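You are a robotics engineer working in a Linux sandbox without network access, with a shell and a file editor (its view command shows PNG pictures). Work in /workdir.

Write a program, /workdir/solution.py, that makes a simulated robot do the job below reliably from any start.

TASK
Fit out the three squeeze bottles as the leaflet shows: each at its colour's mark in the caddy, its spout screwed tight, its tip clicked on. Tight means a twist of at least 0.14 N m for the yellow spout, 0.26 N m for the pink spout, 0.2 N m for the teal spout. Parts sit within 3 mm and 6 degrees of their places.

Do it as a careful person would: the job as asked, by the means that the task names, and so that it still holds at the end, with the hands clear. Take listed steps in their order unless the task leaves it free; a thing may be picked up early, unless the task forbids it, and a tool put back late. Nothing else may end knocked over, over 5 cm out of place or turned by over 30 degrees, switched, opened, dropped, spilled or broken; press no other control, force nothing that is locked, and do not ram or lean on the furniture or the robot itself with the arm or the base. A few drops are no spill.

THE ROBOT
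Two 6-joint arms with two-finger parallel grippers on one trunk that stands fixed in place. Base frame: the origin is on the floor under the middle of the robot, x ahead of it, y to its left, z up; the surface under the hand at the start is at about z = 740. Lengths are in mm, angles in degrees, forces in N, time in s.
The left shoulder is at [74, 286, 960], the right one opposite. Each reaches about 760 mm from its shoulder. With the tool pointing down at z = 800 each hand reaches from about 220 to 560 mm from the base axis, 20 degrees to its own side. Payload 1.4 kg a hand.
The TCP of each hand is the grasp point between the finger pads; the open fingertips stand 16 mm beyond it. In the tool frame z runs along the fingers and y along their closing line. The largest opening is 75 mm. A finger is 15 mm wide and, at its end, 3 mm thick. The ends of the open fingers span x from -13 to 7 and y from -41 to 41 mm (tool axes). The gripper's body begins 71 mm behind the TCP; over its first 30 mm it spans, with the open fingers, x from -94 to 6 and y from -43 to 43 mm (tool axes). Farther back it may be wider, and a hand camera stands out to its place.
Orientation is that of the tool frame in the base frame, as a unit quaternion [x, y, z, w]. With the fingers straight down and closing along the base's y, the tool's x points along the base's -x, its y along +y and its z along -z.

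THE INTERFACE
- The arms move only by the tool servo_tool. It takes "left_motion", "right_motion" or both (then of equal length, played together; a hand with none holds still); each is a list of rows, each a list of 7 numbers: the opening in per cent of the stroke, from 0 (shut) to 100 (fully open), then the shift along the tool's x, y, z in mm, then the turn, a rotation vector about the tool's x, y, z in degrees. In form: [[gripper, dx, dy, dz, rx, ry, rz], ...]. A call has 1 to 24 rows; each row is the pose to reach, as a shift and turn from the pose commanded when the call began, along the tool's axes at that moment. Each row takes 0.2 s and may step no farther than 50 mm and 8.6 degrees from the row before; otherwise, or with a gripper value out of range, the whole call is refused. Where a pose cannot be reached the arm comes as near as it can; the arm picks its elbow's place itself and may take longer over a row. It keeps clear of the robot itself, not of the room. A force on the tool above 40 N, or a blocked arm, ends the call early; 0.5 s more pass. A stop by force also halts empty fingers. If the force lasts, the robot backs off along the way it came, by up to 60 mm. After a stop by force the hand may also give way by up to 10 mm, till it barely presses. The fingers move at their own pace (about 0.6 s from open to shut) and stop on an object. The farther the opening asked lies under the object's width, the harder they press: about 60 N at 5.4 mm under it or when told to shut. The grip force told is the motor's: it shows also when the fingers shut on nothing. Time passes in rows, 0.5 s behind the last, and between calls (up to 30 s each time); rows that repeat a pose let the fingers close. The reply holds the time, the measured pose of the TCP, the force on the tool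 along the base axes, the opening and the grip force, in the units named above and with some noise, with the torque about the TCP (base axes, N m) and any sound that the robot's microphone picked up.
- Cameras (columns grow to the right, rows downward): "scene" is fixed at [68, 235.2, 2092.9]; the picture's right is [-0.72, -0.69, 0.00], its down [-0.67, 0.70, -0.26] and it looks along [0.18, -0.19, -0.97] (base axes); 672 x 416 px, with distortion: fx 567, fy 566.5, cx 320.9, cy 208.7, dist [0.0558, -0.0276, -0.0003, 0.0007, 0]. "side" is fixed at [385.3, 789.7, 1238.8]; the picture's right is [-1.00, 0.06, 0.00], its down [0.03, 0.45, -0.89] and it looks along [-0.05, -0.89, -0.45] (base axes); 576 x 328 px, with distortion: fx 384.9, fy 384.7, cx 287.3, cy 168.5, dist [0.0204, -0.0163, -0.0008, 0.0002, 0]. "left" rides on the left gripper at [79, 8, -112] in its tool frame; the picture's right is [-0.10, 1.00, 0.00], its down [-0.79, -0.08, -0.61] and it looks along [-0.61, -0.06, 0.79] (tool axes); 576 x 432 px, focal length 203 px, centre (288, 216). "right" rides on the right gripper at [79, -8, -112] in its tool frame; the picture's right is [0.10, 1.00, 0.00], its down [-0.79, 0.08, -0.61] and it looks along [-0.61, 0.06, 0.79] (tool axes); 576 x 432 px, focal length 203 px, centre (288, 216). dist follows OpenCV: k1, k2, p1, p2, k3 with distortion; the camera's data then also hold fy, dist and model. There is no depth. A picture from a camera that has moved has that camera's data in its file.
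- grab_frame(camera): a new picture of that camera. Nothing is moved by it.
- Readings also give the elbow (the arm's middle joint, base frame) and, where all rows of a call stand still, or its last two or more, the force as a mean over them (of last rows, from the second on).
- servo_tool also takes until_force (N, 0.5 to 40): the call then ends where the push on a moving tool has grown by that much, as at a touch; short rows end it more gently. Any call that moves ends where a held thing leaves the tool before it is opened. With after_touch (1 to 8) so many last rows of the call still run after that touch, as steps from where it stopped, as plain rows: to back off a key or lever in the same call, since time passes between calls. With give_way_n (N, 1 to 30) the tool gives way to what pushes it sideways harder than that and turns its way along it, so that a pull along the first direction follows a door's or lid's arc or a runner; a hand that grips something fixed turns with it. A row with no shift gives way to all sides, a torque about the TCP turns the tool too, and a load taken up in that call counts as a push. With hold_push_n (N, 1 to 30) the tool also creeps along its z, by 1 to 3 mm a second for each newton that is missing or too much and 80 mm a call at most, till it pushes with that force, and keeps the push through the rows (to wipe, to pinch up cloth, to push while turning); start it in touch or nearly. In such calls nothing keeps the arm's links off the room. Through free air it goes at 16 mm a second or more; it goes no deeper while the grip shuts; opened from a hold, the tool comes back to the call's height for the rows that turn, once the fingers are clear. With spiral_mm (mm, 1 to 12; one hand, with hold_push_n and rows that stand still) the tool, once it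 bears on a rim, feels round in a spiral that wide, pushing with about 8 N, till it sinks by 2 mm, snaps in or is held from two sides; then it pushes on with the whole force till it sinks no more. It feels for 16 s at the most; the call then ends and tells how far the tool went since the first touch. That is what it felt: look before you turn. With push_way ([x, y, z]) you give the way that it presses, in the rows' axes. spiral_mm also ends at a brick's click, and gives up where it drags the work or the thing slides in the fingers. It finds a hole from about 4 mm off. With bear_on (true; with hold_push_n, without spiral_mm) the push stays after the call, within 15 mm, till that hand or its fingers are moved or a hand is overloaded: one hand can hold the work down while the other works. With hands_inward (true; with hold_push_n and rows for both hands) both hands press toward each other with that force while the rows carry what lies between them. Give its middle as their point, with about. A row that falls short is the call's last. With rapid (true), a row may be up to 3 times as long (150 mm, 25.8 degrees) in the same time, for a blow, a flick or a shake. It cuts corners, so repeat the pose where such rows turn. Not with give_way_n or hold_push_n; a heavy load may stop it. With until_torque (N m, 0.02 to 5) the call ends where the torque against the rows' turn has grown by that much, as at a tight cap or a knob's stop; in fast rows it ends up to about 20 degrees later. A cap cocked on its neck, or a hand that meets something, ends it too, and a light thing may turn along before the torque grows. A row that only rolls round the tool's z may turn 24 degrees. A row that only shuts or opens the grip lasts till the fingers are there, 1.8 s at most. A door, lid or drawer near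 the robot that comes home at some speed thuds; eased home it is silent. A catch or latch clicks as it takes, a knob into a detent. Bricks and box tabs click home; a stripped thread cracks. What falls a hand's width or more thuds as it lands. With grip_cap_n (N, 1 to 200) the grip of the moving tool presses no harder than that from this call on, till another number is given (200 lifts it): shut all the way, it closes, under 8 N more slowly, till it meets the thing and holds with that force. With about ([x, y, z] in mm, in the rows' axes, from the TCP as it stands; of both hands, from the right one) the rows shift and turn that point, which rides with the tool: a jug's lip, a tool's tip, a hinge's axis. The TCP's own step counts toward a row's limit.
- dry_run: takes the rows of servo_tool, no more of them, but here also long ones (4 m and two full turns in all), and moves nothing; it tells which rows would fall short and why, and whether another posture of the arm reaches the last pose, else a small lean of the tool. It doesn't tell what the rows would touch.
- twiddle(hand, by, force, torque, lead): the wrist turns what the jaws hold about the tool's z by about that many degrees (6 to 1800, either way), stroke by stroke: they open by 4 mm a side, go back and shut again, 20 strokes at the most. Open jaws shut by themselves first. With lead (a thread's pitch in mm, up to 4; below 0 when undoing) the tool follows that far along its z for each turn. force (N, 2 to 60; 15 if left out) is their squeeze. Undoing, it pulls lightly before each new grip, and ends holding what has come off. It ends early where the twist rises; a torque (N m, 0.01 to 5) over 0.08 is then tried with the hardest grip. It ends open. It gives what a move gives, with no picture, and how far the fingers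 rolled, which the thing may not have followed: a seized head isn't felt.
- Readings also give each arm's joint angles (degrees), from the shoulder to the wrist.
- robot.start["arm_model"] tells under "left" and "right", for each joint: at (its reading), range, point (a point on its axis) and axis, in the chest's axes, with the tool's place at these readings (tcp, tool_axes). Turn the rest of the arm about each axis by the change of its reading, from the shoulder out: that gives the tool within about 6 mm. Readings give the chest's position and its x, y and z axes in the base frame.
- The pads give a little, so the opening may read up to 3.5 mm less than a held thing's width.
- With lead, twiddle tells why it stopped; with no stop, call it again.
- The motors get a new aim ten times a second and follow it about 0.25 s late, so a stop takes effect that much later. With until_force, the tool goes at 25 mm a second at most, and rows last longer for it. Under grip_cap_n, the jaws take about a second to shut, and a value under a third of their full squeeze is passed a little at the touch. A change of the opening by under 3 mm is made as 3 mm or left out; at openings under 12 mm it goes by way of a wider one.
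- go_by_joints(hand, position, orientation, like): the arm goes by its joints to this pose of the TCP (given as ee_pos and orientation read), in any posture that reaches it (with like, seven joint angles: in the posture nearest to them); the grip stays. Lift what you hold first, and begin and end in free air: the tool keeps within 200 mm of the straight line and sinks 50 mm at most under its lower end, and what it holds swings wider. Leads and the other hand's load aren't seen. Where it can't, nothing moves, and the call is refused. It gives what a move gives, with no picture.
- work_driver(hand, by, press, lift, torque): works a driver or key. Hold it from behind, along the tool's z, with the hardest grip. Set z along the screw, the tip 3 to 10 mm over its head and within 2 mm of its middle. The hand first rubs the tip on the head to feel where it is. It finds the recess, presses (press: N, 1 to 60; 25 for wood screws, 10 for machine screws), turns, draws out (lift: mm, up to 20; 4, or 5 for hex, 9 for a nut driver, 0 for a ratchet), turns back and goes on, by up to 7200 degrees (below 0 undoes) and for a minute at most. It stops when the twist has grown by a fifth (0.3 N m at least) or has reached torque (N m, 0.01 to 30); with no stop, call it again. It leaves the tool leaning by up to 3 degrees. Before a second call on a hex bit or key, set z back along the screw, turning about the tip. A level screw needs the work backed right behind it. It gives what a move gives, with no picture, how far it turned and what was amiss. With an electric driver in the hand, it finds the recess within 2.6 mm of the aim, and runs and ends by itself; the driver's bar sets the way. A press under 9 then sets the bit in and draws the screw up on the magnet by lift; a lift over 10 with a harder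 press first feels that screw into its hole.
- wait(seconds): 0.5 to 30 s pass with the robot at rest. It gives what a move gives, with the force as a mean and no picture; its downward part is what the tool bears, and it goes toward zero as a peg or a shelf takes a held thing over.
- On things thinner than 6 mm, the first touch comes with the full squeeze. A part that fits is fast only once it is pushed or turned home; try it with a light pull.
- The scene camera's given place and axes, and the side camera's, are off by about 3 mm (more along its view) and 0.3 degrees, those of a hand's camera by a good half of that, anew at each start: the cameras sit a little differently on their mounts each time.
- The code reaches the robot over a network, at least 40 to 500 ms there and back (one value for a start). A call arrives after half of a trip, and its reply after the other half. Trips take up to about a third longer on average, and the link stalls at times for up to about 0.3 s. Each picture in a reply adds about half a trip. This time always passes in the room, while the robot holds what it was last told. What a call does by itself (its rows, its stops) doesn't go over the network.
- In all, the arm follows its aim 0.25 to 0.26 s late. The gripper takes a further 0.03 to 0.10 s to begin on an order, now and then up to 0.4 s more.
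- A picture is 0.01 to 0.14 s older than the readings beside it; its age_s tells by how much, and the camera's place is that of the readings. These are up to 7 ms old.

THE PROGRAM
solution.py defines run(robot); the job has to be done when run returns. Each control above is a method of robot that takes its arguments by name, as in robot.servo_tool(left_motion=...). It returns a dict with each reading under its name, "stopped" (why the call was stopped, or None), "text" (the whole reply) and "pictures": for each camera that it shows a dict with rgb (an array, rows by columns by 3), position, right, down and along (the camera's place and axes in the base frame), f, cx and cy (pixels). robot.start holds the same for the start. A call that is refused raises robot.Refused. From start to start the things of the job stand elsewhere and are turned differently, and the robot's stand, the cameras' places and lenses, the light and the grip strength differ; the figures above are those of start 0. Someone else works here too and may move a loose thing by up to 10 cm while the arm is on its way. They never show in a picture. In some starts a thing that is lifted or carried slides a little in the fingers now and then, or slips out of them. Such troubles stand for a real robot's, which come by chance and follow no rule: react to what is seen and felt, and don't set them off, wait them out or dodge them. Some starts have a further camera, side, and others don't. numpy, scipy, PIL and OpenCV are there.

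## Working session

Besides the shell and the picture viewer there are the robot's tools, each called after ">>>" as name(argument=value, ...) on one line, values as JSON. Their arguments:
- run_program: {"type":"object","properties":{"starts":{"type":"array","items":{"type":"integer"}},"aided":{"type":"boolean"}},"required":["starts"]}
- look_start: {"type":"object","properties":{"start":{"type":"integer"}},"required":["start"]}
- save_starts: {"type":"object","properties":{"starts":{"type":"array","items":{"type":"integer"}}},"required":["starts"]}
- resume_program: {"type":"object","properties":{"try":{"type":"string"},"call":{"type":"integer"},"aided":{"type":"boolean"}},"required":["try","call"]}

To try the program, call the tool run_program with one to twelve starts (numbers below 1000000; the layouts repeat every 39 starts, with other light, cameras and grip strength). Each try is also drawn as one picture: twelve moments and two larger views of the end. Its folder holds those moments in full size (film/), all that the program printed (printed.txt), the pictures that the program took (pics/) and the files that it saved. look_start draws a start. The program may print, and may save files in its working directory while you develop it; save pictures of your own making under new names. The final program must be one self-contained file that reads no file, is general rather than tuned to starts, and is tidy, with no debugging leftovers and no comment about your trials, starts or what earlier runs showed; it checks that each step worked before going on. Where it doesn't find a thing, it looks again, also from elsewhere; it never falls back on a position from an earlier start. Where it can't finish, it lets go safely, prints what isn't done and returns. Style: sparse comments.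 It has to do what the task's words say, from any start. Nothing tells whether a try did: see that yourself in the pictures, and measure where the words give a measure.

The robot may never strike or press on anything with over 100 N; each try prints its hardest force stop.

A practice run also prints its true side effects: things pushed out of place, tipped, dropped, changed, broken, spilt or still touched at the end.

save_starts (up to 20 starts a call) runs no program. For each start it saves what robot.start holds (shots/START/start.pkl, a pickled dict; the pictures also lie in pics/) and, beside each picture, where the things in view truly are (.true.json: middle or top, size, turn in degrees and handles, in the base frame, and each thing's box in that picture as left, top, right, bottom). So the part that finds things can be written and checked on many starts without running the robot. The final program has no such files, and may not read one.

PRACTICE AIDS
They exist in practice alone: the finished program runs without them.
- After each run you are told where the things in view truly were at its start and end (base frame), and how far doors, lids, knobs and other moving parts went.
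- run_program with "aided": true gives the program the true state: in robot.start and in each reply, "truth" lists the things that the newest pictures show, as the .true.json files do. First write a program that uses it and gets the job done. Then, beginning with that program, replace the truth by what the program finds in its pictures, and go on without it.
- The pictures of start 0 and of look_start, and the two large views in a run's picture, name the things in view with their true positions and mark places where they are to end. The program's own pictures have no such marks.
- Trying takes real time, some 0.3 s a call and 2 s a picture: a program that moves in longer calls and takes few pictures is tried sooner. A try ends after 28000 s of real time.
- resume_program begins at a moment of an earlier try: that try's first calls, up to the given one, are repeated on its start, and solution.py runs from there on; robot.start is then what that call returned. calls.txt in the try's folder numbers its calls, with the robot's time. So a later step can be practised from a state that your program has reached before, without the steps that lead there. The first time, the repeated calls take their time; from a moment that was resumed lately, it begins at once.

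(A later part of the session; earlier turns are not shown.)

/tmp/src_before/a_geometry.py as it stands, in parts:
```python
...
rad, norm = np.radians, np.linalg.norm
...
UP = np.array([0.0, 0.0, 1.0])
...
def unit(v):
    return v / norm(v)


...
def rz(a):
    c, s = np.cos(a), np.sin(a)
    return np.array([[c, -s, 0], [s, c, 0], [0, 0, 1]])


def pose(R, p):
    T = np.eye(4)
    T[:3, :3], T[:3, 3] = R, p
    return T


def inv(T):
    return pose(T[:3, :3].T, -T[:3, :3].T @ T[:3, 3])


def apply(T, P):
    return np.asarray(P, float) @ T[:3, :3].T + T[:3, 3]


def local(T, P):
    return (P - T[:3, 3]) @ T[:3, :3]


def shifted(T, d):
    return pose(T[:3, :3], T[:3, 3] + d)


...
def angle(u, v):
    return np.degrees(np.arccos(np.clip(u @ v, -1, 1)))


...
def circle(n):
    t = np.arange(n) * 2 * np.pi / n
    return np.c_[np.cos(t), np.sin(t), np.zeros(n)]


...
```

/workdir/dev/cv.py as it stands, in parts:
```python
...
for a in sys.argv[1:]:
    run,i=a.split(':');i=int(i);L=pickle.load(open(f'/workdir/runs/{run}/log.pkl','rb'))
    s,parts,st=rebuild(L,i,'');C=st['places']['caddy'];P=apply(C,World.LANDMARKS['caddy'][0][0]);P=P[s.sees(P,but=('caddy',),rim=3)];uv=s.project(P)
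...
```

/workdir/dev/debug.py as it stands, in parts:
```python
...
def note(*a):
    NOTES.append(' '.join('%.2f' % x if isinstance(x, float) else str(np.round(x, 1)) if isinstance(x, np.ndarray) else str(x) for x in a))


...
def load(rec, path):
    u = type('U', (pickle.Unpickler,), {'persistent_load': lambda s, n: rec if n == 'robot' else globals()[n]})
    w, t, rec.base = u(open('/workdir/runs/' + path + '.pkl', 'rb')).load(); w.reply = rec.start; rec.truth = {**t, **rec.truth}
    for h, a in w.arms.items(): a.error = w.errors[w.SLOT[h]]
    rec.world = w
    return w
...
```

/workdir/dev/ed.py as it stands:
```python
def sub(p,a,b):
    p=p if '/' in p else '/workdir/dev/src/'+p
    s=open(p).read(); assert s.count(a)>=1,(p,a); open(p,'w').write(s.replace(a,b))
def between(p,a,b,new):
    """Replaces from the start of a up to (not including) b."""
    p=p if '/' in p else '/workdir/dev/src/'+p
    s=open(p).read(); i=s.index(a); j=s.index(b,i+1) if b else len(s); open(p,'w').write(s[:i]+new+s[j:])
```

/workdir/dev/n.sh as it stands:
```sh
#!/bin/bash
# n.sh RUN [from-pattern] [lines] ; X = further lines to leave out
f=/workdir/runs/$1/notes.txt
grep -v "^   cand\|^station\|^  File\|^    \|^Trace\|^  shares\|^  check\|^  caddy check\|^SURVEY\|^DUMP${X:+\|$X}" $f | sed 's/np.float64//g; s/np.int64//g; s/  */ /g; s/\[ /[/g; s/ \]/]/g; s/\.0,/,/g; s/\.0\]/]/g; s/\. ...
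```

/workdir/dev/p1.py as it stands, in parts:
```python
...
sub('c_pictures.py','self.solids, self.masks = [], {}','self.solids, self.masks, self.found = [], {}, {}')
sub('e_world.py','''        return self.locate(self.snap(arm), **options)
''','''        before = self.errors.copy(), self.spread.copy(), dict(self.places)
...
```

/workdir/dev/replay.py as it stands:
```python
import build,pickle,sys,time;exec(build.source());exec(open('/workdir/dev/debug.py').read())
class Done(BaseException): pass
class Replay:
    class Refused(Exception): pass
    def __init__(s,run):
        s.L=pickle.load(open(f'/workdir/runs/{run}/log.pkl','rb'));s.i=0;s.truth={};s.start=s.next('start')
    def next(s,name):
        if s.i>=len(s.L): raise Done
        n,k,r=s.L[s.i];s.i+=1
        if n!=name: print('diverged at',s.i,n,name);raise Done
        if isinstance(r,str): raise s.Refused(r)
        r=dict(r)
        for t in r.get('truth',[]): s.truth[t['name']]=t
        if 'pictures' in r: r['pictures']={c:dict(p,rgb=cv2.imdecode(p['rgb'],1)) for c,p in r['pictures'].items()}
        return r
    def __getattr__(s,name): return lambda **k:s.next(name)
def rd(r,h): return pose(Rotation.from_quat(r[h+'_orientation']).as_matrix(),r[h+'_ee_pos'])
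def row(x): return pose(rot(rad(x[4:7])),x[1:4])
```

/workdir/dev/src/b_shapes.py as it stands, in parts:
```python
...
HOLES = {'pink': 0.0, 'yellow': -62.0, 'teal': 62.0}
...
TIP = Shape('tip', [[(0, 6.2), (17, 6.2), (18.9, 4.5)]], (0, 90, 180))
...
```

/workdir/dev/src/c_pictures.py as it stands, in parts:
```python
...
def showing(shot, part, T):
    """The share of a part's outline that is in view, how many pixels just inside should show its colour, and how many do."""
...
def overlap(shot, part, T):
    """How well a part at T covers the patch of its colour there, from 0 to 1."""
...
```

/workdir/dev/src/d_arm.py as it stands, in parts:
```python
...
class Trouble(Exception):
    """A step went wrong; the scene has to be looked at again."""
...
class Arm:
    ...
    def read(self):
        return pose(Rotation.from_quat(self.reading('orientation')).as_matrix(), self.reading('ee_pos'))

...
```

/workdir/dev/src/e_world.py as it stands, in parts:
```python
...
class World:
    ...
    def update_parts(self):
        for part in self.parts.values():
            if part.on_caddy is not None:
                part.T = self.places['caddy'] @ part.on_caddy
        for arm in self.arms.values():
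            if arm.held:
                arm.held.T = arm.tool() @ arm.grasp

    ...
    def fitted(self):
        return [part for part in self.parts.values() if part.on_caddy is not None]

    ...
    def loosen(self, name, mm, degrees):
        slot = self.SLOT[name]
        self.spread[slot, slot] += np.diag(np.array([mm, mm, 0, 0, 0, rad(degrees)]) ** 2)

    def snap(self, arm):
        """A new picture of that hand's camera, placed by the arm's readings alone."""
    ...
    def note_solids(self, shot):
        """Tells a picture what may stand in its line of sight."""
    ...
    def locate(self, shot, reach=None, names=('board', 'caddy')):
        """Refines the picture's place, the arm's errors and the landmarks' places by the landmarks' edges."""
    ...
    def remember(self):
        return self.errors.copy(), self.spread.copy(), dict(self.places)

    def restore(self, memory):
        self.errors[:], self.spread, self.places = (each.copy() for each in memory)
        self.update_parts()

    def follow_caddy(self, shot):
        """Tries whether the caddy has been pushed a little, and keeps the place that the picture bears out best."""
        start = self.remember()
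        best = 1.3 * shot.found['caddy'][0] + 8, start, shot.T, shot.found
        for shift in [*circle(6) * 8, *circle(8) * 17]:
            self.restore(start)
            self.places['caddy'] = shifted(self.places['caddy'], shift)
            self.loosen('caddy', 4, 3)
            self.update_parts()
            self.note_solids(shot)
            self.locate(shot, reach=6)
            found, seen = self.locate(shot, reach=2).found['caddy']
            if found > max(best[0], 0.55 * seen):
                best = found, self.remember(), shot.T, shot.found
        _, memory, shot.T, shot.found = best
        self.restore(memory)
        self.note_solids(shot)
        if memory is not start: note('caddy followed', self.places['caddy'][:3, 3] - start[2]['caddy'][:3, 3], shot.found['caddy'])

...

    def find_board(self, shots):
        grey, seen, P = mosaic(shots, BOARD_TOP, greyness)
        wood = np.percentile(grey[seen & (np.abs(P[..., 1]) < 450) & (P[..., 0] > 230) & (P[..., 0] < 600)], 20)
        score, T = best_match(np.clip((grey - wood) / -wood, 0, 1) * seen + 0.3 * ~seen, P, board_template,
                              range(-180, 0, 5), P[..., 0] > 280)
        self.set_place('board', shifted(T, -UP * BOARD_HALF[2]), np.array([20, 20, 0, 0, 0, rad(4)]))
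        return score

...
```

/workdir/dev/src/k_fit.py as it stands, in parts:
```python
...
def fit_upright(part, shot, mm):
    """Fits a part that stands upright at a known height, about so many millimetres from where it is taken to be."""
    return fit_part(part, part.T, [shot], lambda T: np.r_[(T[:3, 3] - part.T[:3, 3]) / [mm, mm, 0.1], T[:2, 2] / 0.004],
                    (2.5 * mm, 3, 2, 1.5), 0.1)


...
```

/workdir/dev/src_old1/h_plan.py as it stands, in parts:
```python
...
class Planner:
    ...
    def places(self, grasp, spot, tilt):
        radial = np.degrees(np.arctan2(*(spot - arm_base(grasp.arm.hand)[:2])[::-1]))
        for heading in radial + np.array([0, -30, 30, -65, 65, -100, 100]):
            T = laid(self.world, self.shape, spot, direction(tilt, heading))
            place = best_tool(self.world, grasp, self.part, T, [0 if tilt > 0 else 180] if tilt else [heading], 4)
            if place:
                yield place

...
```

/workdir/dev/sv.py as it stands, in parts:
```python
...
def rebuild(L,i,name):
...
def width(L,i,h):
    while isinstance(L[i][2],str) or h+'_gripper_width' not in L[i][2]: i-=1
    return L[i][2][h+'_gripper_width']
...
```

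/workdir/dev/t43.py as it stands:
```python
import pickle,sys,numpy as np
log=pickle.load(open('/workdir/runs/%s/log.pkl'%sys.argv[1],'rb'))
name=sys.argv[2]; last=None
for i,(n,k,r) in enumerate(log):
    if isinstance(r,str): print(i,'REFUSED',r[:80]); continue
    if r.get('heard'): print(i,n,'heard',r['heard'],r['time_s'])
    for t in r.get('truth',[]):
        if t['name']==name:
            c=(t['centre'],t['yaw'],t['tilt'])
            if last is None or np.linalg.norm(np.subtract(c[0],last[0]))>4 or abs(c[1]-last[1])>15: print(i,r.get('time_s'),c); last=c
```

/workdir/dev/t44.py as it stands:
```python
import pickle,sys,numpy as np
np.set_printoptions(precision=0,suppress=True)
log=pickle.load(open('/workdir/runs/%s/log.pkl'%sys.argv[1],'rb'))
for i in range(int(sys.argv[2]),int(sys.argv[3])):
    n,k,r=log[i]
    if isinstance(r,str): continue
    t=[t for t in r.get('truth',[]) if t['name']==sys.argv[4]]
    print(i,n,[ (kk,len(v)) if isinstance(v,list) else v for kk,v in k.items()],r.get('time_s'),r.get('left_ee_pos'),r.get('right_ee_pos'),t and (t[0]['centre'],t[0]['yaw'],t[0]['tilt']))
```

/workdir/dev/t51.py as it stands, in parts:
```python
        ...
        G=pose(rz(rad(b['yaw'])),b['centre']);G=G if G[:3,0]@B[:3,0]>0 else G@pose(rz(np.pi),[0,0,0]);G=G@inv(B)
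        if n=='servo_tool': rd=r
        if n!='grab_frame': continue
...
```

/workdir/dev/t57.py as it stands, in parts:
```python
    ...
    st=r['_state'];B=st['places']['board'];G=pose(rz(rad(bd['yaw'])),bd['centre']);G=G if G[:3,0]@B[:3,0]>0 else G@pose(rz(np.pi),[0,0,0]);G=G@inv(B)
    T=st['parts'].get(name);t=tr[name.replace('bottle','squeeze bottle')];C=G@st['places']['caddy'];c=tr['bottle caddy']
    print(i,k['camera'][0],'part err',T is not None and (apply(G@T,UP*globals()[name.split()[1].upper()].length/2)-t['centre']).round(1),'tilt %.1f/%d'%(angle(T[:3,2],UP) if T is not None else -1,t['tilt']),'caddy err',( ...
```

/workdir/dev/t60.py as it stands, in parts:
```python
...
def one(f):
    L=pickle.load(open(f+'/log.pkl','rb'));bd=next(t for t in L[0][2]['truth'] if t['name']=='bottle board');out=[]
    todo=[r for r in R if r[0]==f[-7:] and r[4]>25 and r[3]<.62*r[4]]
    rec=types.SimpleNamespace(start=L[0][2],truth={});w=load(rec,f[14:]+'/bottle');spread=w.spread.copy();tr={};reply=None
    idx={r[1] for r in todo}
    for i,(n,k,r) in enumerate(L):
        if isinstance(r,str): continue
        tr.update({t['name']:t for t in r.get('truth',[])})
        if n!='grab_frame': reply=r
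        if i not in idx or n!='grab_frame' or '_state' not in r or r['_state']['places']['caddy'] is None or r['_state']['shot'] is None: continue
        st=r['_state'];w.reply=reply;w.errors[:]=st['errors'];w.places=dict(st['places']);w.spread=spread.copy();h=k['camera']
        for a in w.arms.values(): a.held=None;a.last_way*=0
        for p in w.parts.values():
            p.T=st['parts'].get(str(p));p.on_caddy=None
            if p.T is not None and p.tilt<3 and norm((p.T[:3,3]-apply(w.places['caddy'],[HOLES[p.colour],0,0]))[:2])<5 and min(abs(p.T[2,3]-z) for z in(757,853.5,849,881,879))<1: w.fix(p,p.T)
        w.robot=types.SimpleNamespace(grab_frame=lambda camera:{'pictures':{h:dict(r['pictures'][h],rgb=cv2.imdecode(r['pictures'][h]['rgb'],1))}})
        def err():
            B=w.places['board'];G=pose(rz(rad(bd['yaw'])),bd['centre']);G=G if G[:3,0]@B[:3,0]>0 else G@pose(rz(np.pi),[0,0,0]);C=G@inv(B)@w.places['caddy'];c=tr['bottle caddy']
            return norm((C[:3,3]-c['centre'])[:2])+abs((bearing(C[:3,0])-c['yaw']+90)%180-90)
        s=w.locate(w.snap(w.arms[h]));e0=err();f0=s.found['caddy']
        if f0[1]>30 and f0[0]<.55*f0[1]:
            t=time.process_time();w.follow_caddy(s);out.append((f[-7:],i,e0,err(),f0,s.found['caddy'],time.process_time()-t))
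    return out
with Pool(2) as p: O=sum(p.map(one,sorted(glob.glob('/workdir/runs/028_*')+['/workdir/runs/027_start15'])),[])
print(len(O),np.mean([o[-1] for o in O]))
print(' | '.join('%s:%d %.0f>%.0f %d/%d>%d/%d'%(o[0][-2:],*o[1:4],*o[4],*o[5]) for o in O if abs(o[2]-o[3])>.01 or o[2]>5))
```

View /workdir/v1.png

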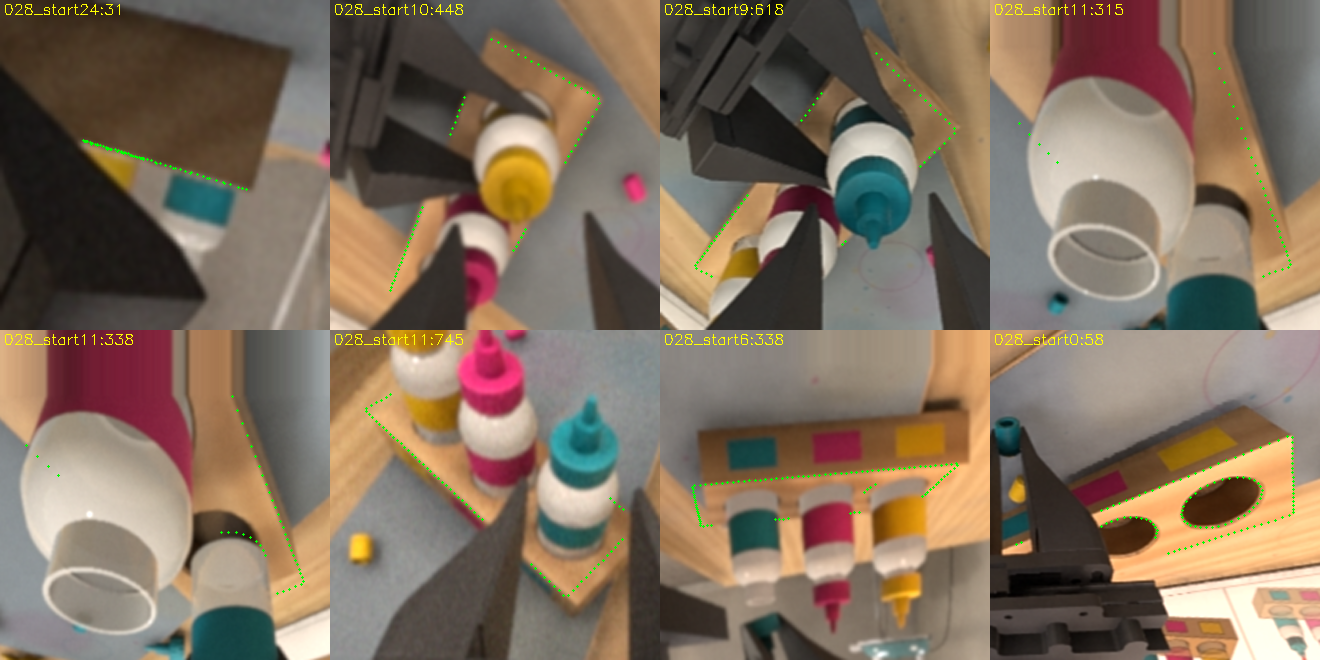

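```bash
cd /workdir/dev; cat > p3.py <<'E'
from ed import *
between('e_world.py','    def follow_caddy','    def find_board','''    def support(self, shot):
        """How far a picture bears out the caddy's outline and the colours of what stands in it."""
        found, seen = shot.found['caddy']
        _, probed, coloured = np.sum([(0, 0, 0)] + [showing(shot, part, part.T) for part in self.fitted()], 0)
        return (found + coloured / 2 + 10) / (seen + probed / 2 + 15)

    def follow_caddy(self, shot):
        """Tries whether the caddy has been pushed a little, and keeps the place that the picture bears out best."""
        start = self.remember()
        best = max(self.support(shot) + 0.12, 0.62), start, shot.T, shot.found
        for shift in [*circle(6) * 7, *circle(9) * 15]:
            self.restore(start)
            self.places['caddy'] = shifted(self.places['caddy'], shift)
            self.loosen('caddy', 4, 3)
            self.update_parts()
            self.note_solids(shot)
            self.locate(shot, reach=6)
            best = max(best, (self.support(shot), self.remember(), shot.T, shot.found), key=lambda option: option[0])
        _, memory, shot.T, shot.found = best
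        self.restore(memory)
        self.note_solids(shot)
        if memory is not start: note('caddy followed', self.places['caddy'][:3, 3] - start[2]['caddy'][:3, 3], best[0])

    def look(self, arm, **options):
        """A new picture, placed by the landmarks in it."""
        before = self.remember()
        shot = self.locate(self.snap(arm), **options)
        if shot.found.get('caddy', (0, 0))[1] < 30 or unit(local(self.places['caddy'], shot.eye))[2] < 0.35:
            return shot
        if self.support(shot) < 0.72:
            self.follow_caddy(shot)
        found, seen = shot.found['caddy']
        if seen > 50 and found < (0.1 * seen if self.fitted() else 0.25 * seen - 6):
            note('belied', found, seen)
            self.restore(before)
            raise Trouble('the caddy is not where it was')
        return shot

''')
sub('/workdir/dev/t60.py',"r[4]>25 and r[3]<.62*r[4]]","r[4]>25 and (r[3]<.7*r[4] or r[2]>4)]")
sub('/workdir/dev/t60.py',"f0=s.found['caddy']\n        if f0[1]>30 and f0[0]<.55*f0[1]:\n            t=time.process_time();w.follow_caddy(s);out.append((f[-7:],i,e0,err(),f0,s.found['caddy'],time.process_time()-t))",
"f0=w.support(s)\n        if s.found['caddy'][1]>=30 and unit(local(w.places['caddy'],s.eye))[2]>.35:\n            t=time.process_time();f0<.72 and w.follow_caddy(s);out.append((f[-7:],i,e0,err(),f0,w.support(s),time.process_time()-t))")
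sub('/workdir/dev/t60.py',"'%s:%d %.0f>%.0f %d/%d>%d/%d'%(o[0][-2:],*o[1:4],*o[4],*o[5])","'%s:%d %.0f>%.0f %.2f>%.2f'%(o[0][-2:],*o[1:6])")
sub('/workdir/dev/t60.py',"print(len(O),np.mean([o[-1] for o in O]))","print(len(O),sum(o[4]<.72 for o in O),np.sum([o[-1] for o in O]),np.percentile([o[4] for o in O if o[2]<2.5],[1,5,25,50]))")
E
python p3.py; python t60.py
```

```text
698 474 149.83010156999987 [0.43 0.49 0.6  0.67]
15:321 4>1 0.55>0.77 | 15:352 7>1 0.56>0.78 | 15:355 7>1 0.56>0.73 | 15:365 8>2 0.42>0.64 | 15:369 10>2 0.37>0.64 | 15:376 9>2 0.43>0.68 | 15:377 9>2 0.35>0.63 | 15:387 9>1 0.41>0.66 | 15:391 9>2 0.32>0.63 | 15:405 11>1 0.43>0.75 | 15:439 16>1 0.34>0.66 | t0:129 0>3 0.58>0.71 | t0:136 0>2 0.63>0.77 | t0:427 5>1 0.54>0.68 | t1:340 7>2 0.55>0.80 | 10:110 2>2 0.52>0.66 | 11:315 14>14 0.17>0.17 | 11:322 14>14 0.15>0.15 | 11:331 12>12 0.24>0.24 | 11:338 12>12 0.42>0.42 | 11:344 12>12 0.35>0.35 | 11:353 12>12 0.33>0.33 | 11:358 13>13 0.39>0.39 | 11:367 11>11 0.29>0.29 | 11:374 11>11 0.32>0.32 | 11:384 11>11 0.26>0.26 | 11:391 11>11 0.39>0.39 | 11:393 11>11 0.34>0.34 | 11:403 11>11 0.25>0.25 | 11:410 11>11 0.41>0.41 | 11:416 11>11 0.38>0.38 | 11:422 11>11 0.34>0.34 | 11:432 11>11 0.25>0.25 | 11:439 11>11 0.37>0.37 | 11:710 5>5 0.60>0.60 | 11:741 9>9 0.56>0.56 | 11:745 9>2 0.51>0.67 | 11:750 9>9 0.44>0.44 | 11:752 8>8 0.43>0.43 | 11:754 9>9 0.48>0.48 | 11:1054 3>2 0.62>0.77 | 15:261 5>2 0.47>0.69 | 15:318 7>2 0.55>0.83 | 15:321 8>2 0.49>0.84 | 15:324 7>1 0.47>0.75 | 15:326 7>1 0.47>0.73 | t4:281 5>1 0.58>0.82 | t5:340 6>2 0.52>0.68 | t5:341 6>2 0.58>0.75 | t5:344 6>2 0.49>0.80 | t6:313 8>1 0.52>0.73 | t6:314 8>2 0.44>0.63 | t6:317 8>1 0.51>0.74 | t6:322 9>9 0.63>0.63 | t6:324 9>2 0.50>0.62 | t6:331 9>9 0.60>0.60 | t6:335 9>2 0.51>0.74 | t6:338 9>2 0.45>0.64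 | t6:341 9>3 0.52>0.73 | t8:370 7>2 0.60>0.81 | t9:368 5>1 0.52>0.88 | t9:369 5>2 0.57>0.82
```

```bash
cd /workdir/dev; python - <<'E'
from ed import *
sub('e_world.py','best = max(self.support(shot) + 0.12, 0.62), start','best = max(self.support(shot) + 0.13, 0.45), start')
sub('e_world.py','if self.support(shot) < 0.72:','if self.support(shot) < 0.62:')
sub('/workdir/dev/t60.py','.72','.62')
E
python t60.py
```

```text
698 252 94.28242898299993 [0.43 0.49 0.6  0.67]
15:321 4>1 0.55>0.77 | 15:352 7>1 0.56>0.78 | 15:355 7>1 0.56>0.73 | 15:365 8>2 0.42>0.64 | 15:369 10>2 0.37>0.64 | 15:376 9>2 0.43>0.68 | 15:377 9>2 0.35>0.63 | 15:387 9>1 0.41>0.66 | 15:391 9>2 0.32>0.63 | 15:405 11>1 0.43>0.75 | 15:439 16>1 0.34>0.66 | t0:58 1>1 0.36>0.55 | t0:427 5>1 0.54>0.68 | t1:340 7>2 0.55>0.80 | 10:110 2>2 0.52>0.66 | 11:315 14>5 0.17>0.45 | 11:322 14>2 0.15>0.46 | 11:331 12>2 0.24>0.53 | 11:338 12>2 0.42>0.61 | 11:344 12>2 0.35>0.54 | 11:353 12>2 0.33>0.51 | 11:358 13>2 0.39>0.62 | 11:367 11>11 0.29>0.29 | 11:374 11>2 0.32>0.52 | 11:384 11>2 0.26>0.51 | 11:391 11>6 0.39>0.58 | 11:393 11>11 0.34>0.34 | 11:403 11>2 0.25>0.48 | 11:410 11>11 0.41>0.41 | 11:416 11>11 0.38>0.38 | 11:422 11>6 0.34>0.57 | 11:432 11>2 0.25>0.51 | 11:439 11>4 0.37>0.55 | 11:710 5>5 0.60>0.60 | 11:741 9>9 0.56>0.56 | 11:745 9>2 0.51>0.67 | 11:750 9>9 0.44>0.44 | 11:752 8>1 0.43>0.58 | 11:754 9>9 0.48>0.48 | 11:1054 3>2 0.62>0.77 | 15:261 5>2 0.47>0.69 | 15:318 7>2 0.55>0.83 | 15:321 8>2 0.49>0.84 | 15:324 7>1 0.47>0.75 | 15:326 7>1 0.47>0.73 | t4:281 5>1 0.58>0.82 | t5:340 6>2 0.52>0.68 | t5:341 6>2 0.58>0.75 | t5:344 6>2 0.49>0.80 | t6:313 8>1 0.52>0.73 | t6:314 8>2 0.44>0.63 | t6:317 8>1 0.51>0.74 | t6:322 9>9 0.63>0.63 | t6:324 9>9 0.50>0.50 | t6:331 9>9 0.60>0.60 | t6:335 9>2 0.51>0.74 | t6:338 9>2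 0.45>0.64 | t6:341 9>3 0.52>0.73 | t8:370 7>2 0.60>0.81 | t9:368 5>1 0.52>0.88 | t9:369 5>2 0.57>0.82
```

```bash
cd /workdir/dev; for k in bottle spout tip; do echo $k puts $(grep -h "^put [a-z]* $k" ../runs/02[78]_*/notes.txt | wc -l) left $(grep -h "^left [a-z]* $k" ../runs/02[78]_*/notes.txt | wc -l); done; grep -h "^put [a-z]* bottle" ../runs/02[78]_*/notes.txt | sed 's/true.*//; s/put [a-z]* bottle slant 0 left//; s/  */ /g' | tr -d '\n' | cut -c1-1900; echo; X="^held\|^loose\|^ *under\|^ *off\|^ *over" W=150 ./n.sh 028_start11 "^spun on" 14
```

```text
bottle puts 81 left 73
spout puts 91 left 68
tip puts 71 left 64
 0.58 [-1. 1.8]  0.49 [-1.2 0.9]  0.50 [-0.3 -0.7]  2.71 [-1.2 0.8]  4.21 [-0.1 -1.2]  1.38 [ 0.1 -1.3]  4.85 [ 2.3 -0.5]  0.51 [0.7 0.9]  0.91 [0.1 0.6]  2.61 [ 0.3 -0.2]  1.17 [-0.2 1.6]  -0.41 [ 0.5 -1. ]  2.72 [0.9 0.7]  3.36 [-0.4 0.2]  0.91 [ 0.6 -0.1]  3.07 [-0.3 -0.6]  0.63 [ 0.4 -0.9]  3.42 [0.1 0. ]  9.70 [ 1. -0.5]  -0.52 [-1.3 0.9]  -0.40 [0. 0.2]  -0.15 [-0.8 0.8]  0.88 [ 0.6 -1.1]  -0.51 [0.4 0.6]  0.93 [-1.9 0.7]  6.48 [-0.1 -3.3]  -0.44 [-0.1 1.5]  1.08 [-0.2 1.1]  1.18 [-1.6 0.2]  0.87 [0.1 0.4]  1.01 [ 0.3 -0.2]  1.14 [0.1 0.4]  5.17 [ 2.2 -2.4]  0.10 [-0.1 1. ]  -0.62 [0.9 0.1]  1.36 [0.1 0.4]  0.96 [0.2 1.8]  0.88 [-1.6 -0.4]  1.23 [-0.1 0.5]  -1.23 [ 0.8 -0.9]  0.82 [ 0.2 -0.6]  4.00 [ 0.5 -1.1]  -0.06 [-0.1 -0.3]  3.96 [ 1.4 -1.2]  -0.00 [-1.9 0.8]  2.96 [ 2. -0.8]  4.74 [-1.2 1.2]  -0.81 [-2. 2.2]  15.91 [ 11.6 -12.1]  30.58 [ 4. -4.9]  30.55 [ 9. -8.9]  30.36 [ 19.6 -20.6]  16.82 [ 11.1 -16.5]  15.59 [ 10.9 -14.5]  14.85 [ 8.7 -13.1]  13.90 [ 14.4 -15.2]  0.25 [-1.2 0.8]  -0.05 [0.6 1.1]  -0.82 [-0.5 0.3]  0.07 [-0.6 1.2]  0.37 [0.3 0.8]  0.12 [-0.1 1.4]  4.04 [ 0.7 -0.4]  0.42 [-0.3 -0.2]  0.74 [ 0.9 -0. ]  0.78 [ 1.7 -0.5]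  0.94 [-2.2 1.7]  0.13 [-1. -0.]  1.22 [-0.3 0.7]  0.01 [-0.7 1.9]  3.47 [ 0.4 -0.6]  4.44 [0.1 0.1]  0.80 [-0.5 -0.6]  0.03 [ 0.6 -0.6]  3.21 [ 0.5 -0.1]  4.53 [-1. -2.]  1.22 [0.1 0.1]  3.15 [ 0.4 -0.4]  3.55 [0.8 0.1]  -0.06 [1.6 0.9]  -0.28 [-1.8 0.4] 

spun on true [366, -40, 870] y38 t0 true [366, -40, 809] y3 t0
PAIR p0.00 5.48 left 60 -62 0 -20.05 50.00
fitted pbottle 0.33 0.81 [0.7 -0 -0]
fitted pspout 0.59 0.95 [-2.5 -2.9 0]
fitted pbottle 0.32 0.57 [0.4 0.1 -0]
fitted pspout 0.56 0.98 [0 0.2 0]
fitted pbottle 0.40 0.54 [-1.8 -0.2 0]
fitted pspout 0.50 0.86 [3.2 1.5 0]
fitted pbottle 0.32 0.50 [-0.3 0 0]
fitted pspout 0.42 0.81 [-0 -0 -0]
fitted pbottle 0.37 0.50 [0.2 -0.2 0]
fitted pspout 0.39 0.75 [0.1 0.1 -0]
 twist 0.33 0.38 -0.33 11
 twist 0.45 0.47 -0.45 9
 twist 0.43 0.53 -0.43 8
```

```bash
cd /workdir/dev; grep -n "TROUBLE the grip" -B14 ../runs/028_start11/notes.txt | sed 's/  */ /g' | cut -c1-170; python t43.py 028_start11 "bottle caddy" | tail -8;  python t44.py 028_start11 748 764 "pink spout" | sed 's/servo_tool//; s/_motion//' | cut -c1-150
```

```text
408- under 0.20 [ 2.6 -2.4 -1.2]
409- under 0.15 [ 2.1 -1.4 -1. ]
410- over 0.45 [-1.8 0.7 -0.1] 2.65 tilt 2.50 [ 3.2 1.2 99.9] true [421.0, -62.0, 875.0] y-42 t2 true [423.0, -63.0, 810.0] y1 t2 call 743
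411-put teal spout slant 16 left 3.39 [3.2 1.2] true [421.0, -62.0, 875.0] y-42 t2 true [423.0, -63.0, 810.0] y1 t2
412-fitted teal bottle 0.08 0.49 [ 3. -0.7 -0. ]
413-fitted teal spout 0.12 0.47 [ 0.7 -0.9 -0. ]
414-left teal spout 0.47 true [424.0, -63.0, 875.0] y-42 t0
415-stroke right 0 100.72 70.00
416-fitted pink bottle 0.09 0.46 [ 0.2 -0.1 -0. ]
417-fitted pink spout 0.08 0.60 [ 2.3 -1. -0. ]
418-fitted pink bottle 0.06 0.38 [-0.1 0. -0. ]
419-fitted pink spout 0.09 0.64 [ 2.5 -1.8 -0. ]
420-fitted pink bottle 0.07 0.44 [0.4 0. 0. ]
421-fitted pink spout 0.10 0.46 [-0.6 -0.3 0. ]
422:TROUBLE the grip missed the pink spout call 762 spin_on
307 593.3 ([363.0, -42.0, 770.0], -22.0, 3)
309 595.6 ([356.0, -35.0, 767.0], -21.0, 0)
618 1107.4 ([357.0, -39.0, 767.0], -21.0, 0)
705 1262.5 ([361.0, -38.0, 767.0], -22.0, 0)
739 1326.7 ([367.0, -40.0, 767.0], -22.0, 0)
1172 servo_tool heard snap 2173.7
1188 servo_tool heard snap 2195.5
1204 servo_tool heard snap 2218.4
748  [('right', 24)] 1345.5 [265.8, 470.7, 1042.0] [343.1, -64.1, 920.8] ([367.0, -40.0, 875.0], -125.0, 0)
749  [('right', 19)] 1350.0 [265.4, 470.6, 1041.9] [354.4, -40.0, 921.3] ([367.0, -40.0, 875.0], -125.0, 0)
750 grab_frame ['right'] None None None ([367.0, -40.0, 875.0], -125.0, 0)
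751  [('right', 4)] 1351.7 [265.3, 470.6, 1041.8] [351.3, -35.5, 919.8] ([367.0, -40.0, 875.0], -125.0, 0)
752 grab_frame ['right'] None None None ([367.0, -40.0, 875.0], -125.0, 0)
753  [('right', 8)] 1354.2 [265.0, 470.5, 1041.9] [353.0, -37.7, 886.1] ([370.0, -39.0, 875.0], -125.0, 2)
754 grab_frame ['right'] None None None ([370.0, -39.0, 875.0], -125.0, 2)
755  [('right', 4)] 1356.0 [264.9, 470.4, 1041.8] [354.5, -37.5, 886.6] ([372.0, -38.0, 875.0], -123.0, 3)
756  [('right', 4)] 1357.4 [264.8, 470.4, 1041.8] [354.4, -37.4, 886.6] ([371.0, -37.0, 875.0], -123.0, 3)
757  [('right', 7)] 1359.4 [264.6, 470.4, 1041.8] [358.4, -34.7, 883.7] ([378.0, -37.0, 876.0], -125.0, 6)
758  [('right', 4)] 1360.9 [264.6, 470.4, 1041.7] [359.2, -35.4, 883.8] ([378.0, -37.0, 876.0], -125.0, 7)
759  [('right', 4)] 1362.3 [264.5, 470.4, 1041.7] [359.8, -36.3, 883.1] ([378.0, -37.0, 876.0], -125.0, 7)
760  [('right', 4)] 1363.8 [264.6, 470.2, 1041.6] [360.1, -37.5, 882.5] ([379.0, -38.0, 876.0], -123.0, 7)
761  [('right', 4)] 1365.2 [264.5, 470.2, 1041.5] [360.1, -37.7, 882.1] ([379.0, -38.0, 876.0], -123.0, 7)
762  [('right', 2), 45] 1366.8 [264.5, 470.2, 1041.5] [363.6, -35.5, 883.8] ([375.0, -37.0, 875.0], -123.0, 5)
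763  [('right', 2)] 1368.1 [264.4, 470.2, 1041.5] [360.8, -36.5, 883.2] ([378.0, -37.0, 876.0], -122.0, 6)
```

```bash
cd /workdir/dev; python - <<'E'
import glob,re,numpy as np
S=[]
for f in sorted(glob.glob('/workdir/runs/02[78]_*/notes.txt')):
    N=open(f).read().split('\n');cur=[];start=0
    for i,l in enumerate(N+['']):
        if l.startswith('fitted'): 
            if not cur: start=i
            cur.append(float(l.split()[3]))
        elif cur:
            if len(cur)>2: S.append((max(cur),max(cur[-2:]),f[14:-10],start,l[:22]))
            cur=[]
print(len(S),np.percentile([s[0] for s in S],[1,5,25,50]))
print(sorted(S)[:8]);print(sorted(S,key=lambda s:s[1])[:8])
E
```

```text
192 [0.3691 0.43   0.5375 0.64  ]
[(0.1, 0.1, '028_start11', 415, 'TROUBLE the grip misse'), (0.36, 0.36, '028_start34', 521, 'PRESS right 20 30.00 t'), (0.37, 0.31, '028_start11', 472, 'spun 80.00 30.40 [ 0.4'), (0.37, 0.36, '028_start11', 640, 'PRESS right 10 40.00 t'), (0.38, 0.29, '028_start10', 436, 'PRESS left 10 -30.00 t'), (0.4, 0.38, '028_start1', 427, 'PRESS left 10 -30.00 t'), (0.41, 0.33, '028_start34', 377, 'spun 110.00 30.40 [-0.'), (0.41, 0.4, '027_start13', 253, 'spun 70.00 30.60 [-1.5')]
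[(0.1, 0.1, '028_start11', 415, 'TROUBLE the grip misse'), (0.55, 0.13, '027_start37', 290, '  twist 0.02 0.05 -0.0'), (0.43, 0.27, '028_start10', 257, 'spun 110.00 30.50 [ 2.'), (0.49, 0.29, '028_start10', 300, '  twist 0.26 0.32 -0.2'), (0.38, 0.29, '028_start10', 436, 'PRESS left 10 -30.00 t'), (0.37, 0.31, '028_start11', 472, 'spun 80.00 30.40 [ 0.4'), (0.52, 0.31, '028_start8', 304, '  twist 0.29 0.30 -0.2'), (0.71, 0.32, '028_start4', 292, '  twist 0.37 0.45 -0.3')]
```

```bash
cd /workdir/dev; python - <<'E'
import glob,re,numpy as np
S=[]
for f in sorted(glob.glob('/workdir/runs/02[78]_*/notes.txt')):
    N=open(f).read().split('\n');looks=[]
    for i,l in enumerate(N):
        if l.startswith('fitted'):
            w=l.split();key=w[2]
            if key=='spout' and N[i-1].startswith('fitted '+w[1]+' bottle'): looks[-1][0]=max(looks[-1][0],float(w[3]));looks[-1][1]+='s'
            else: looks.append([float(w[3]),w[1][0]+key[0],f[14:-10],i,N[i-1][:6],N[i+1][:6]])
    S+=looks
print(len(S),np.percentile([s[0] for s in S],[1,5,25,50]))
for s in sorted(S)[:16]: print(s)
E
```

```text
907 [0.2206 0.35   0.47   0.56  ]
[0.07, 'ts', '028_start11', 527, 'fitted', 'fitted']
[0.09, 'pbs', '028_start11', 415, 'stroke', 'fitted']
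[0.09, 'pbs', '028_start11', 417, 'fitted', 'fitted']
[0.09, 'tbs', '028_start15', 218, 'put te', 'fitted']
[0.1, 'pbs', '028_start11', 419, 'fitted', 'fitted']
[0.11, 'ts', '027_start37', 296, 'fitted', '  twis']
[0.12, 'tbs', '028_start11', 411, 'put te', 'fitted']
[0.18, 'ts', '027_start12', 474, 'put te', 'left t']
[0.19, 'ts', '028_start10', 305, 'fitted', '  twis']
[0.22, 'tbs', '028_start8', 310, 'fitted', 'fitted']
[0.23, 'ts', '028_start11', 619, 'put te', 'left t']
[0.26, 'tbs', '028_start11', 516, 'spun 5', 'fitted']
[0.27, 'ybs', '028_start10', 261, 'fitted', 'fitted']
[0.28, 'pb', '027_start11', 340, 'put pi', 'left p']
[0.28, 'tb', '028_start6', 130, 'put te', 'left t']
[0.28, 'tbs', '028_start6', 335, 'spun 5', 'fitted']
```

```bash
cd /workdir/dev; for p in 028_start11:528 027_start37:297 027_start12:475 028_start10:306 028_start15:219; do r=${p%:*}; n=${p#*:}; sed -n "$((n-1)),$((n+1))p" ../runs/$r/notes.txt | sed 's/  */ /g' | cut -c1-60 | tr '\n' '|'; echo; done
```

```text
fitted teal spout 0.06 0.16 [-0.7 0.2 -0. ]|fitted teal spout 0.07 0.24 [-0.7 0.7 -0. ]|fitted teal bottle 0.48 0.45 [-0.2 0. 0. ]|
fitted teal spout 0.13 0.42 [0.1 0.5 0. ]|fitted teal spout 0.11 0.34 [-0.1 1.1 -0. ]| twist 0.02 0.05 -0.02 9|
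put teal tip slant 0 left -0.99 [-1. 0.5] true [505.0, -28.0|fitted teal spout 0.18 0.42 [ 0.4 -1.8 0. ]|left teal tip 0.91 true [505.0, -29.0, 890.0] y59 t0|
fitted teal spout 0.29 0.60 [ 0.7 -0.9 -0. ]|fitted teal spout 0.19 0.69 [0.8 0.5 0. ]| twist 0.26 0.32 -0.26 9|
put teal spout slant 16 left 0.67 [0.1 0.8] true [329.0, 51.|fitted teal bottle 0.06 0.59 [ 1.7 0. -0. ]|fitted teal spout 0.09 0.43 [ 1.1 -1.1 -0. ]|
```

```bash
cd /workdir/dev; cat > t61.py <<'E'
from sv import *
import glob
from multiprocessing import Pool
def one(f):
    L=pickle.load(open(f+'/log.pkl','rb'));bd=next(t for t in L[0][2]['truth'] if t['name']=='bottle board');tr={};out=[];last=None
    for i,(n,k,r) in enumerate(L):
        if isinstance(r,str): continue
        tr.update({t['name']:t for t in r.get('truth',[])})
        if n!='grab_frame' or '_state' not in r: continue
        st=r['_state']
        if st['shot'] is None or last is not None and np.allclose(st['shot'],last) or st['places']['caddy'] is None: continue
        last=st['shot'];B=st['places']['board'];G=pose(rz(rad(bd['yaw'])),bd['centre']);G=G if G[:3,0]@B[:3,0]>0 else G@pose(rz(np.pi),[0,0,0]);G=G@inv(B)
        if width(L,i,k['camera'])<20: continue
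        tool=st['tools'][k['camera']];s=None
        for name,T in st['parts'].items():
            sh=globals()[name.split()[1].upper()]
            if sh is TIP or angle(T[:3,2],UP)>1 or norm((T[:3,3]-apply(st['places']['caddy'],[HOLES[name.split()[0]],0,0]))[:2])>5: continue
            if norm((tool[:3,3]-T[:3,3])[:2])>45 or tool[2,3]>950 or T[2,3]>856 or width(L,i,k['camera'])<2*sh.radius+3: continue
            if s is None: s,parts,st=rebuild(L,i,'')
            p=parts[name]
            if showing(s,p,p.T)[0]<.25: continue
            t=tr[name.replace('bottle','squeeze bottle')];err=lambda T:norm((apply(G@T,UP*sh.length/2)-t['centre'])[:2])
            T1,s1=fit_upright(p,s,2)
            if s1>.25: continue
            old=p.T;p.T=max([shifted(old,mm*way) for mm in(3,7,12) for way in circle(2*mm//3+4)],key=lambda T:overlap(s,p,T));T2,s2=fit_upright(p,s,2);p.T=old
            out.append('%s:%d %s e%.0f s%.2f o%.2f > e%.0f s%.2f o%.2f'%(f[-2:],i,name[0]+name.split()[1][0],err(old),s1,overlap(s,p,T1),err(T2),s2,overlap(s,p,T2)))
    return out
with Pool(2) as p: print(' | '.join(sum(p.map(one,sorted(glob.glob('/workdir/runs/028_*')+['/workdir/runs/027_start37','/workdir/runs/027_start12'])),[])))
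E
python t61.py
```

```text
12:490 yb e2 s0.24 o0.78 > e1 s0.29 o0.78 | 12:597 ts e1 s0.25 o0.92 > e2 s0.33 o0.92 | 37:480 ts e1 s0.19 o0.92 > e1 s0.23 o0.92 | 37:520 ts e3 s0.14 o0.85 > e1 s0.23 o0.92 | t0:570 ts e1 s0.21 o0.91 > e1 s0.19 o0.91 | t0:572 ts e1 s0.20 o0.92 > e1 s0.22 o0.91 | t1:540 tb e0 s0.25 o0.75 > e2 s0.35 o0.76 | 10:435 ys e0 s0.17 o0.86 > e0 s0.24 o0.86 | 10:467 ts e2 s0.16 o0.86 > e1 s0.21 o0.86 | 10:469 ts e2 s0.13 o0.86 > e1 s0.21 o0.88 | 10:516 ts e2 s0.21 o0.86 > e2 s0.27 o0.87 | 10:518 ts e2 s0.12 o0.86 > e1 s0.14 o0.86 | 11:750 ps e8 s0.08 o0.77 > e2 s0.67 o0.93 | 11:752 ps e8 s0.09 o0.78 > e2 s0.50 o0.93 | 11:754 ps e11 s0.10 o0.47 > e2 s0.49 o0.95 | 11:882 yb e1 s0.24 o0.40 > e2 s0.33 o0.40 | 11:886 yb e2 s0.18 o0.50 > e1 s0.26 o0.52 | 11:963 ts e2 s0.24 o0.86 > e2 s0.29 o0.87 | 11:965 ts e1 s0.19 o0.87 > e1 s0.24 o0.87 | 11:1003 tb e2 s0.25 o0.60 > e1 s0.34 o0.58 | 11:1009 ts e4 s0.07 o0.76 > e2 s0.28 o0.85 | 11:1011 ts e4 s0.04 o0.71 > e2 s0.32 o0.86 | 11:1013 ts e4 s0.06 o0.78 > e3 s0.26 o0.84 | 15:324 ps e8 s0.06 o0.58 > e1 s0.59 o0.90 | 15:326 ps e8 s0.07 o0.55 > e1 s0.58 o0.91 | 15:475 ts e1 s0.18 o0.90 > e1 s0.23 o0.90 | 15:477 ts e1 s0.19 o0.90 > e1 s0.22 o0.89 | 24:459 ts e1 s0.18 o0.90 > e1 s0.28 o0.90 | t4:495 pb e1 s0.21 o0.35 > e1 s0.29 o0.35 | t4:497 ps e2 s0.25 o0.88 > e2 s0.24 o0.87 | t4:645 ts e2 s0.24 o0.89 > e1 s0.19 o0.90 | t5:532 ts e1 s0.18 o0.92 > e1 s0.29 o0.91 | t5:534 ts e1 s0.14 o0.91 > e1 s0.23 o0.90 | t6:376 ts e3 s0.21 o0.95 > e3 s0.33 o0.92 | t6:542 ts e3 s0.23 o0.87 > e3 s0.29 o0.87 | t6:546 ts e3 s0.18 o0.86 > e1 s0.18 o0.88 | t6:884 pb e3 s0.24 o0.60 > e4 s0.42 o0.60 | t8:564 ts e3 s0.15 o0.92 > e1 s0.27 o0.94
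```

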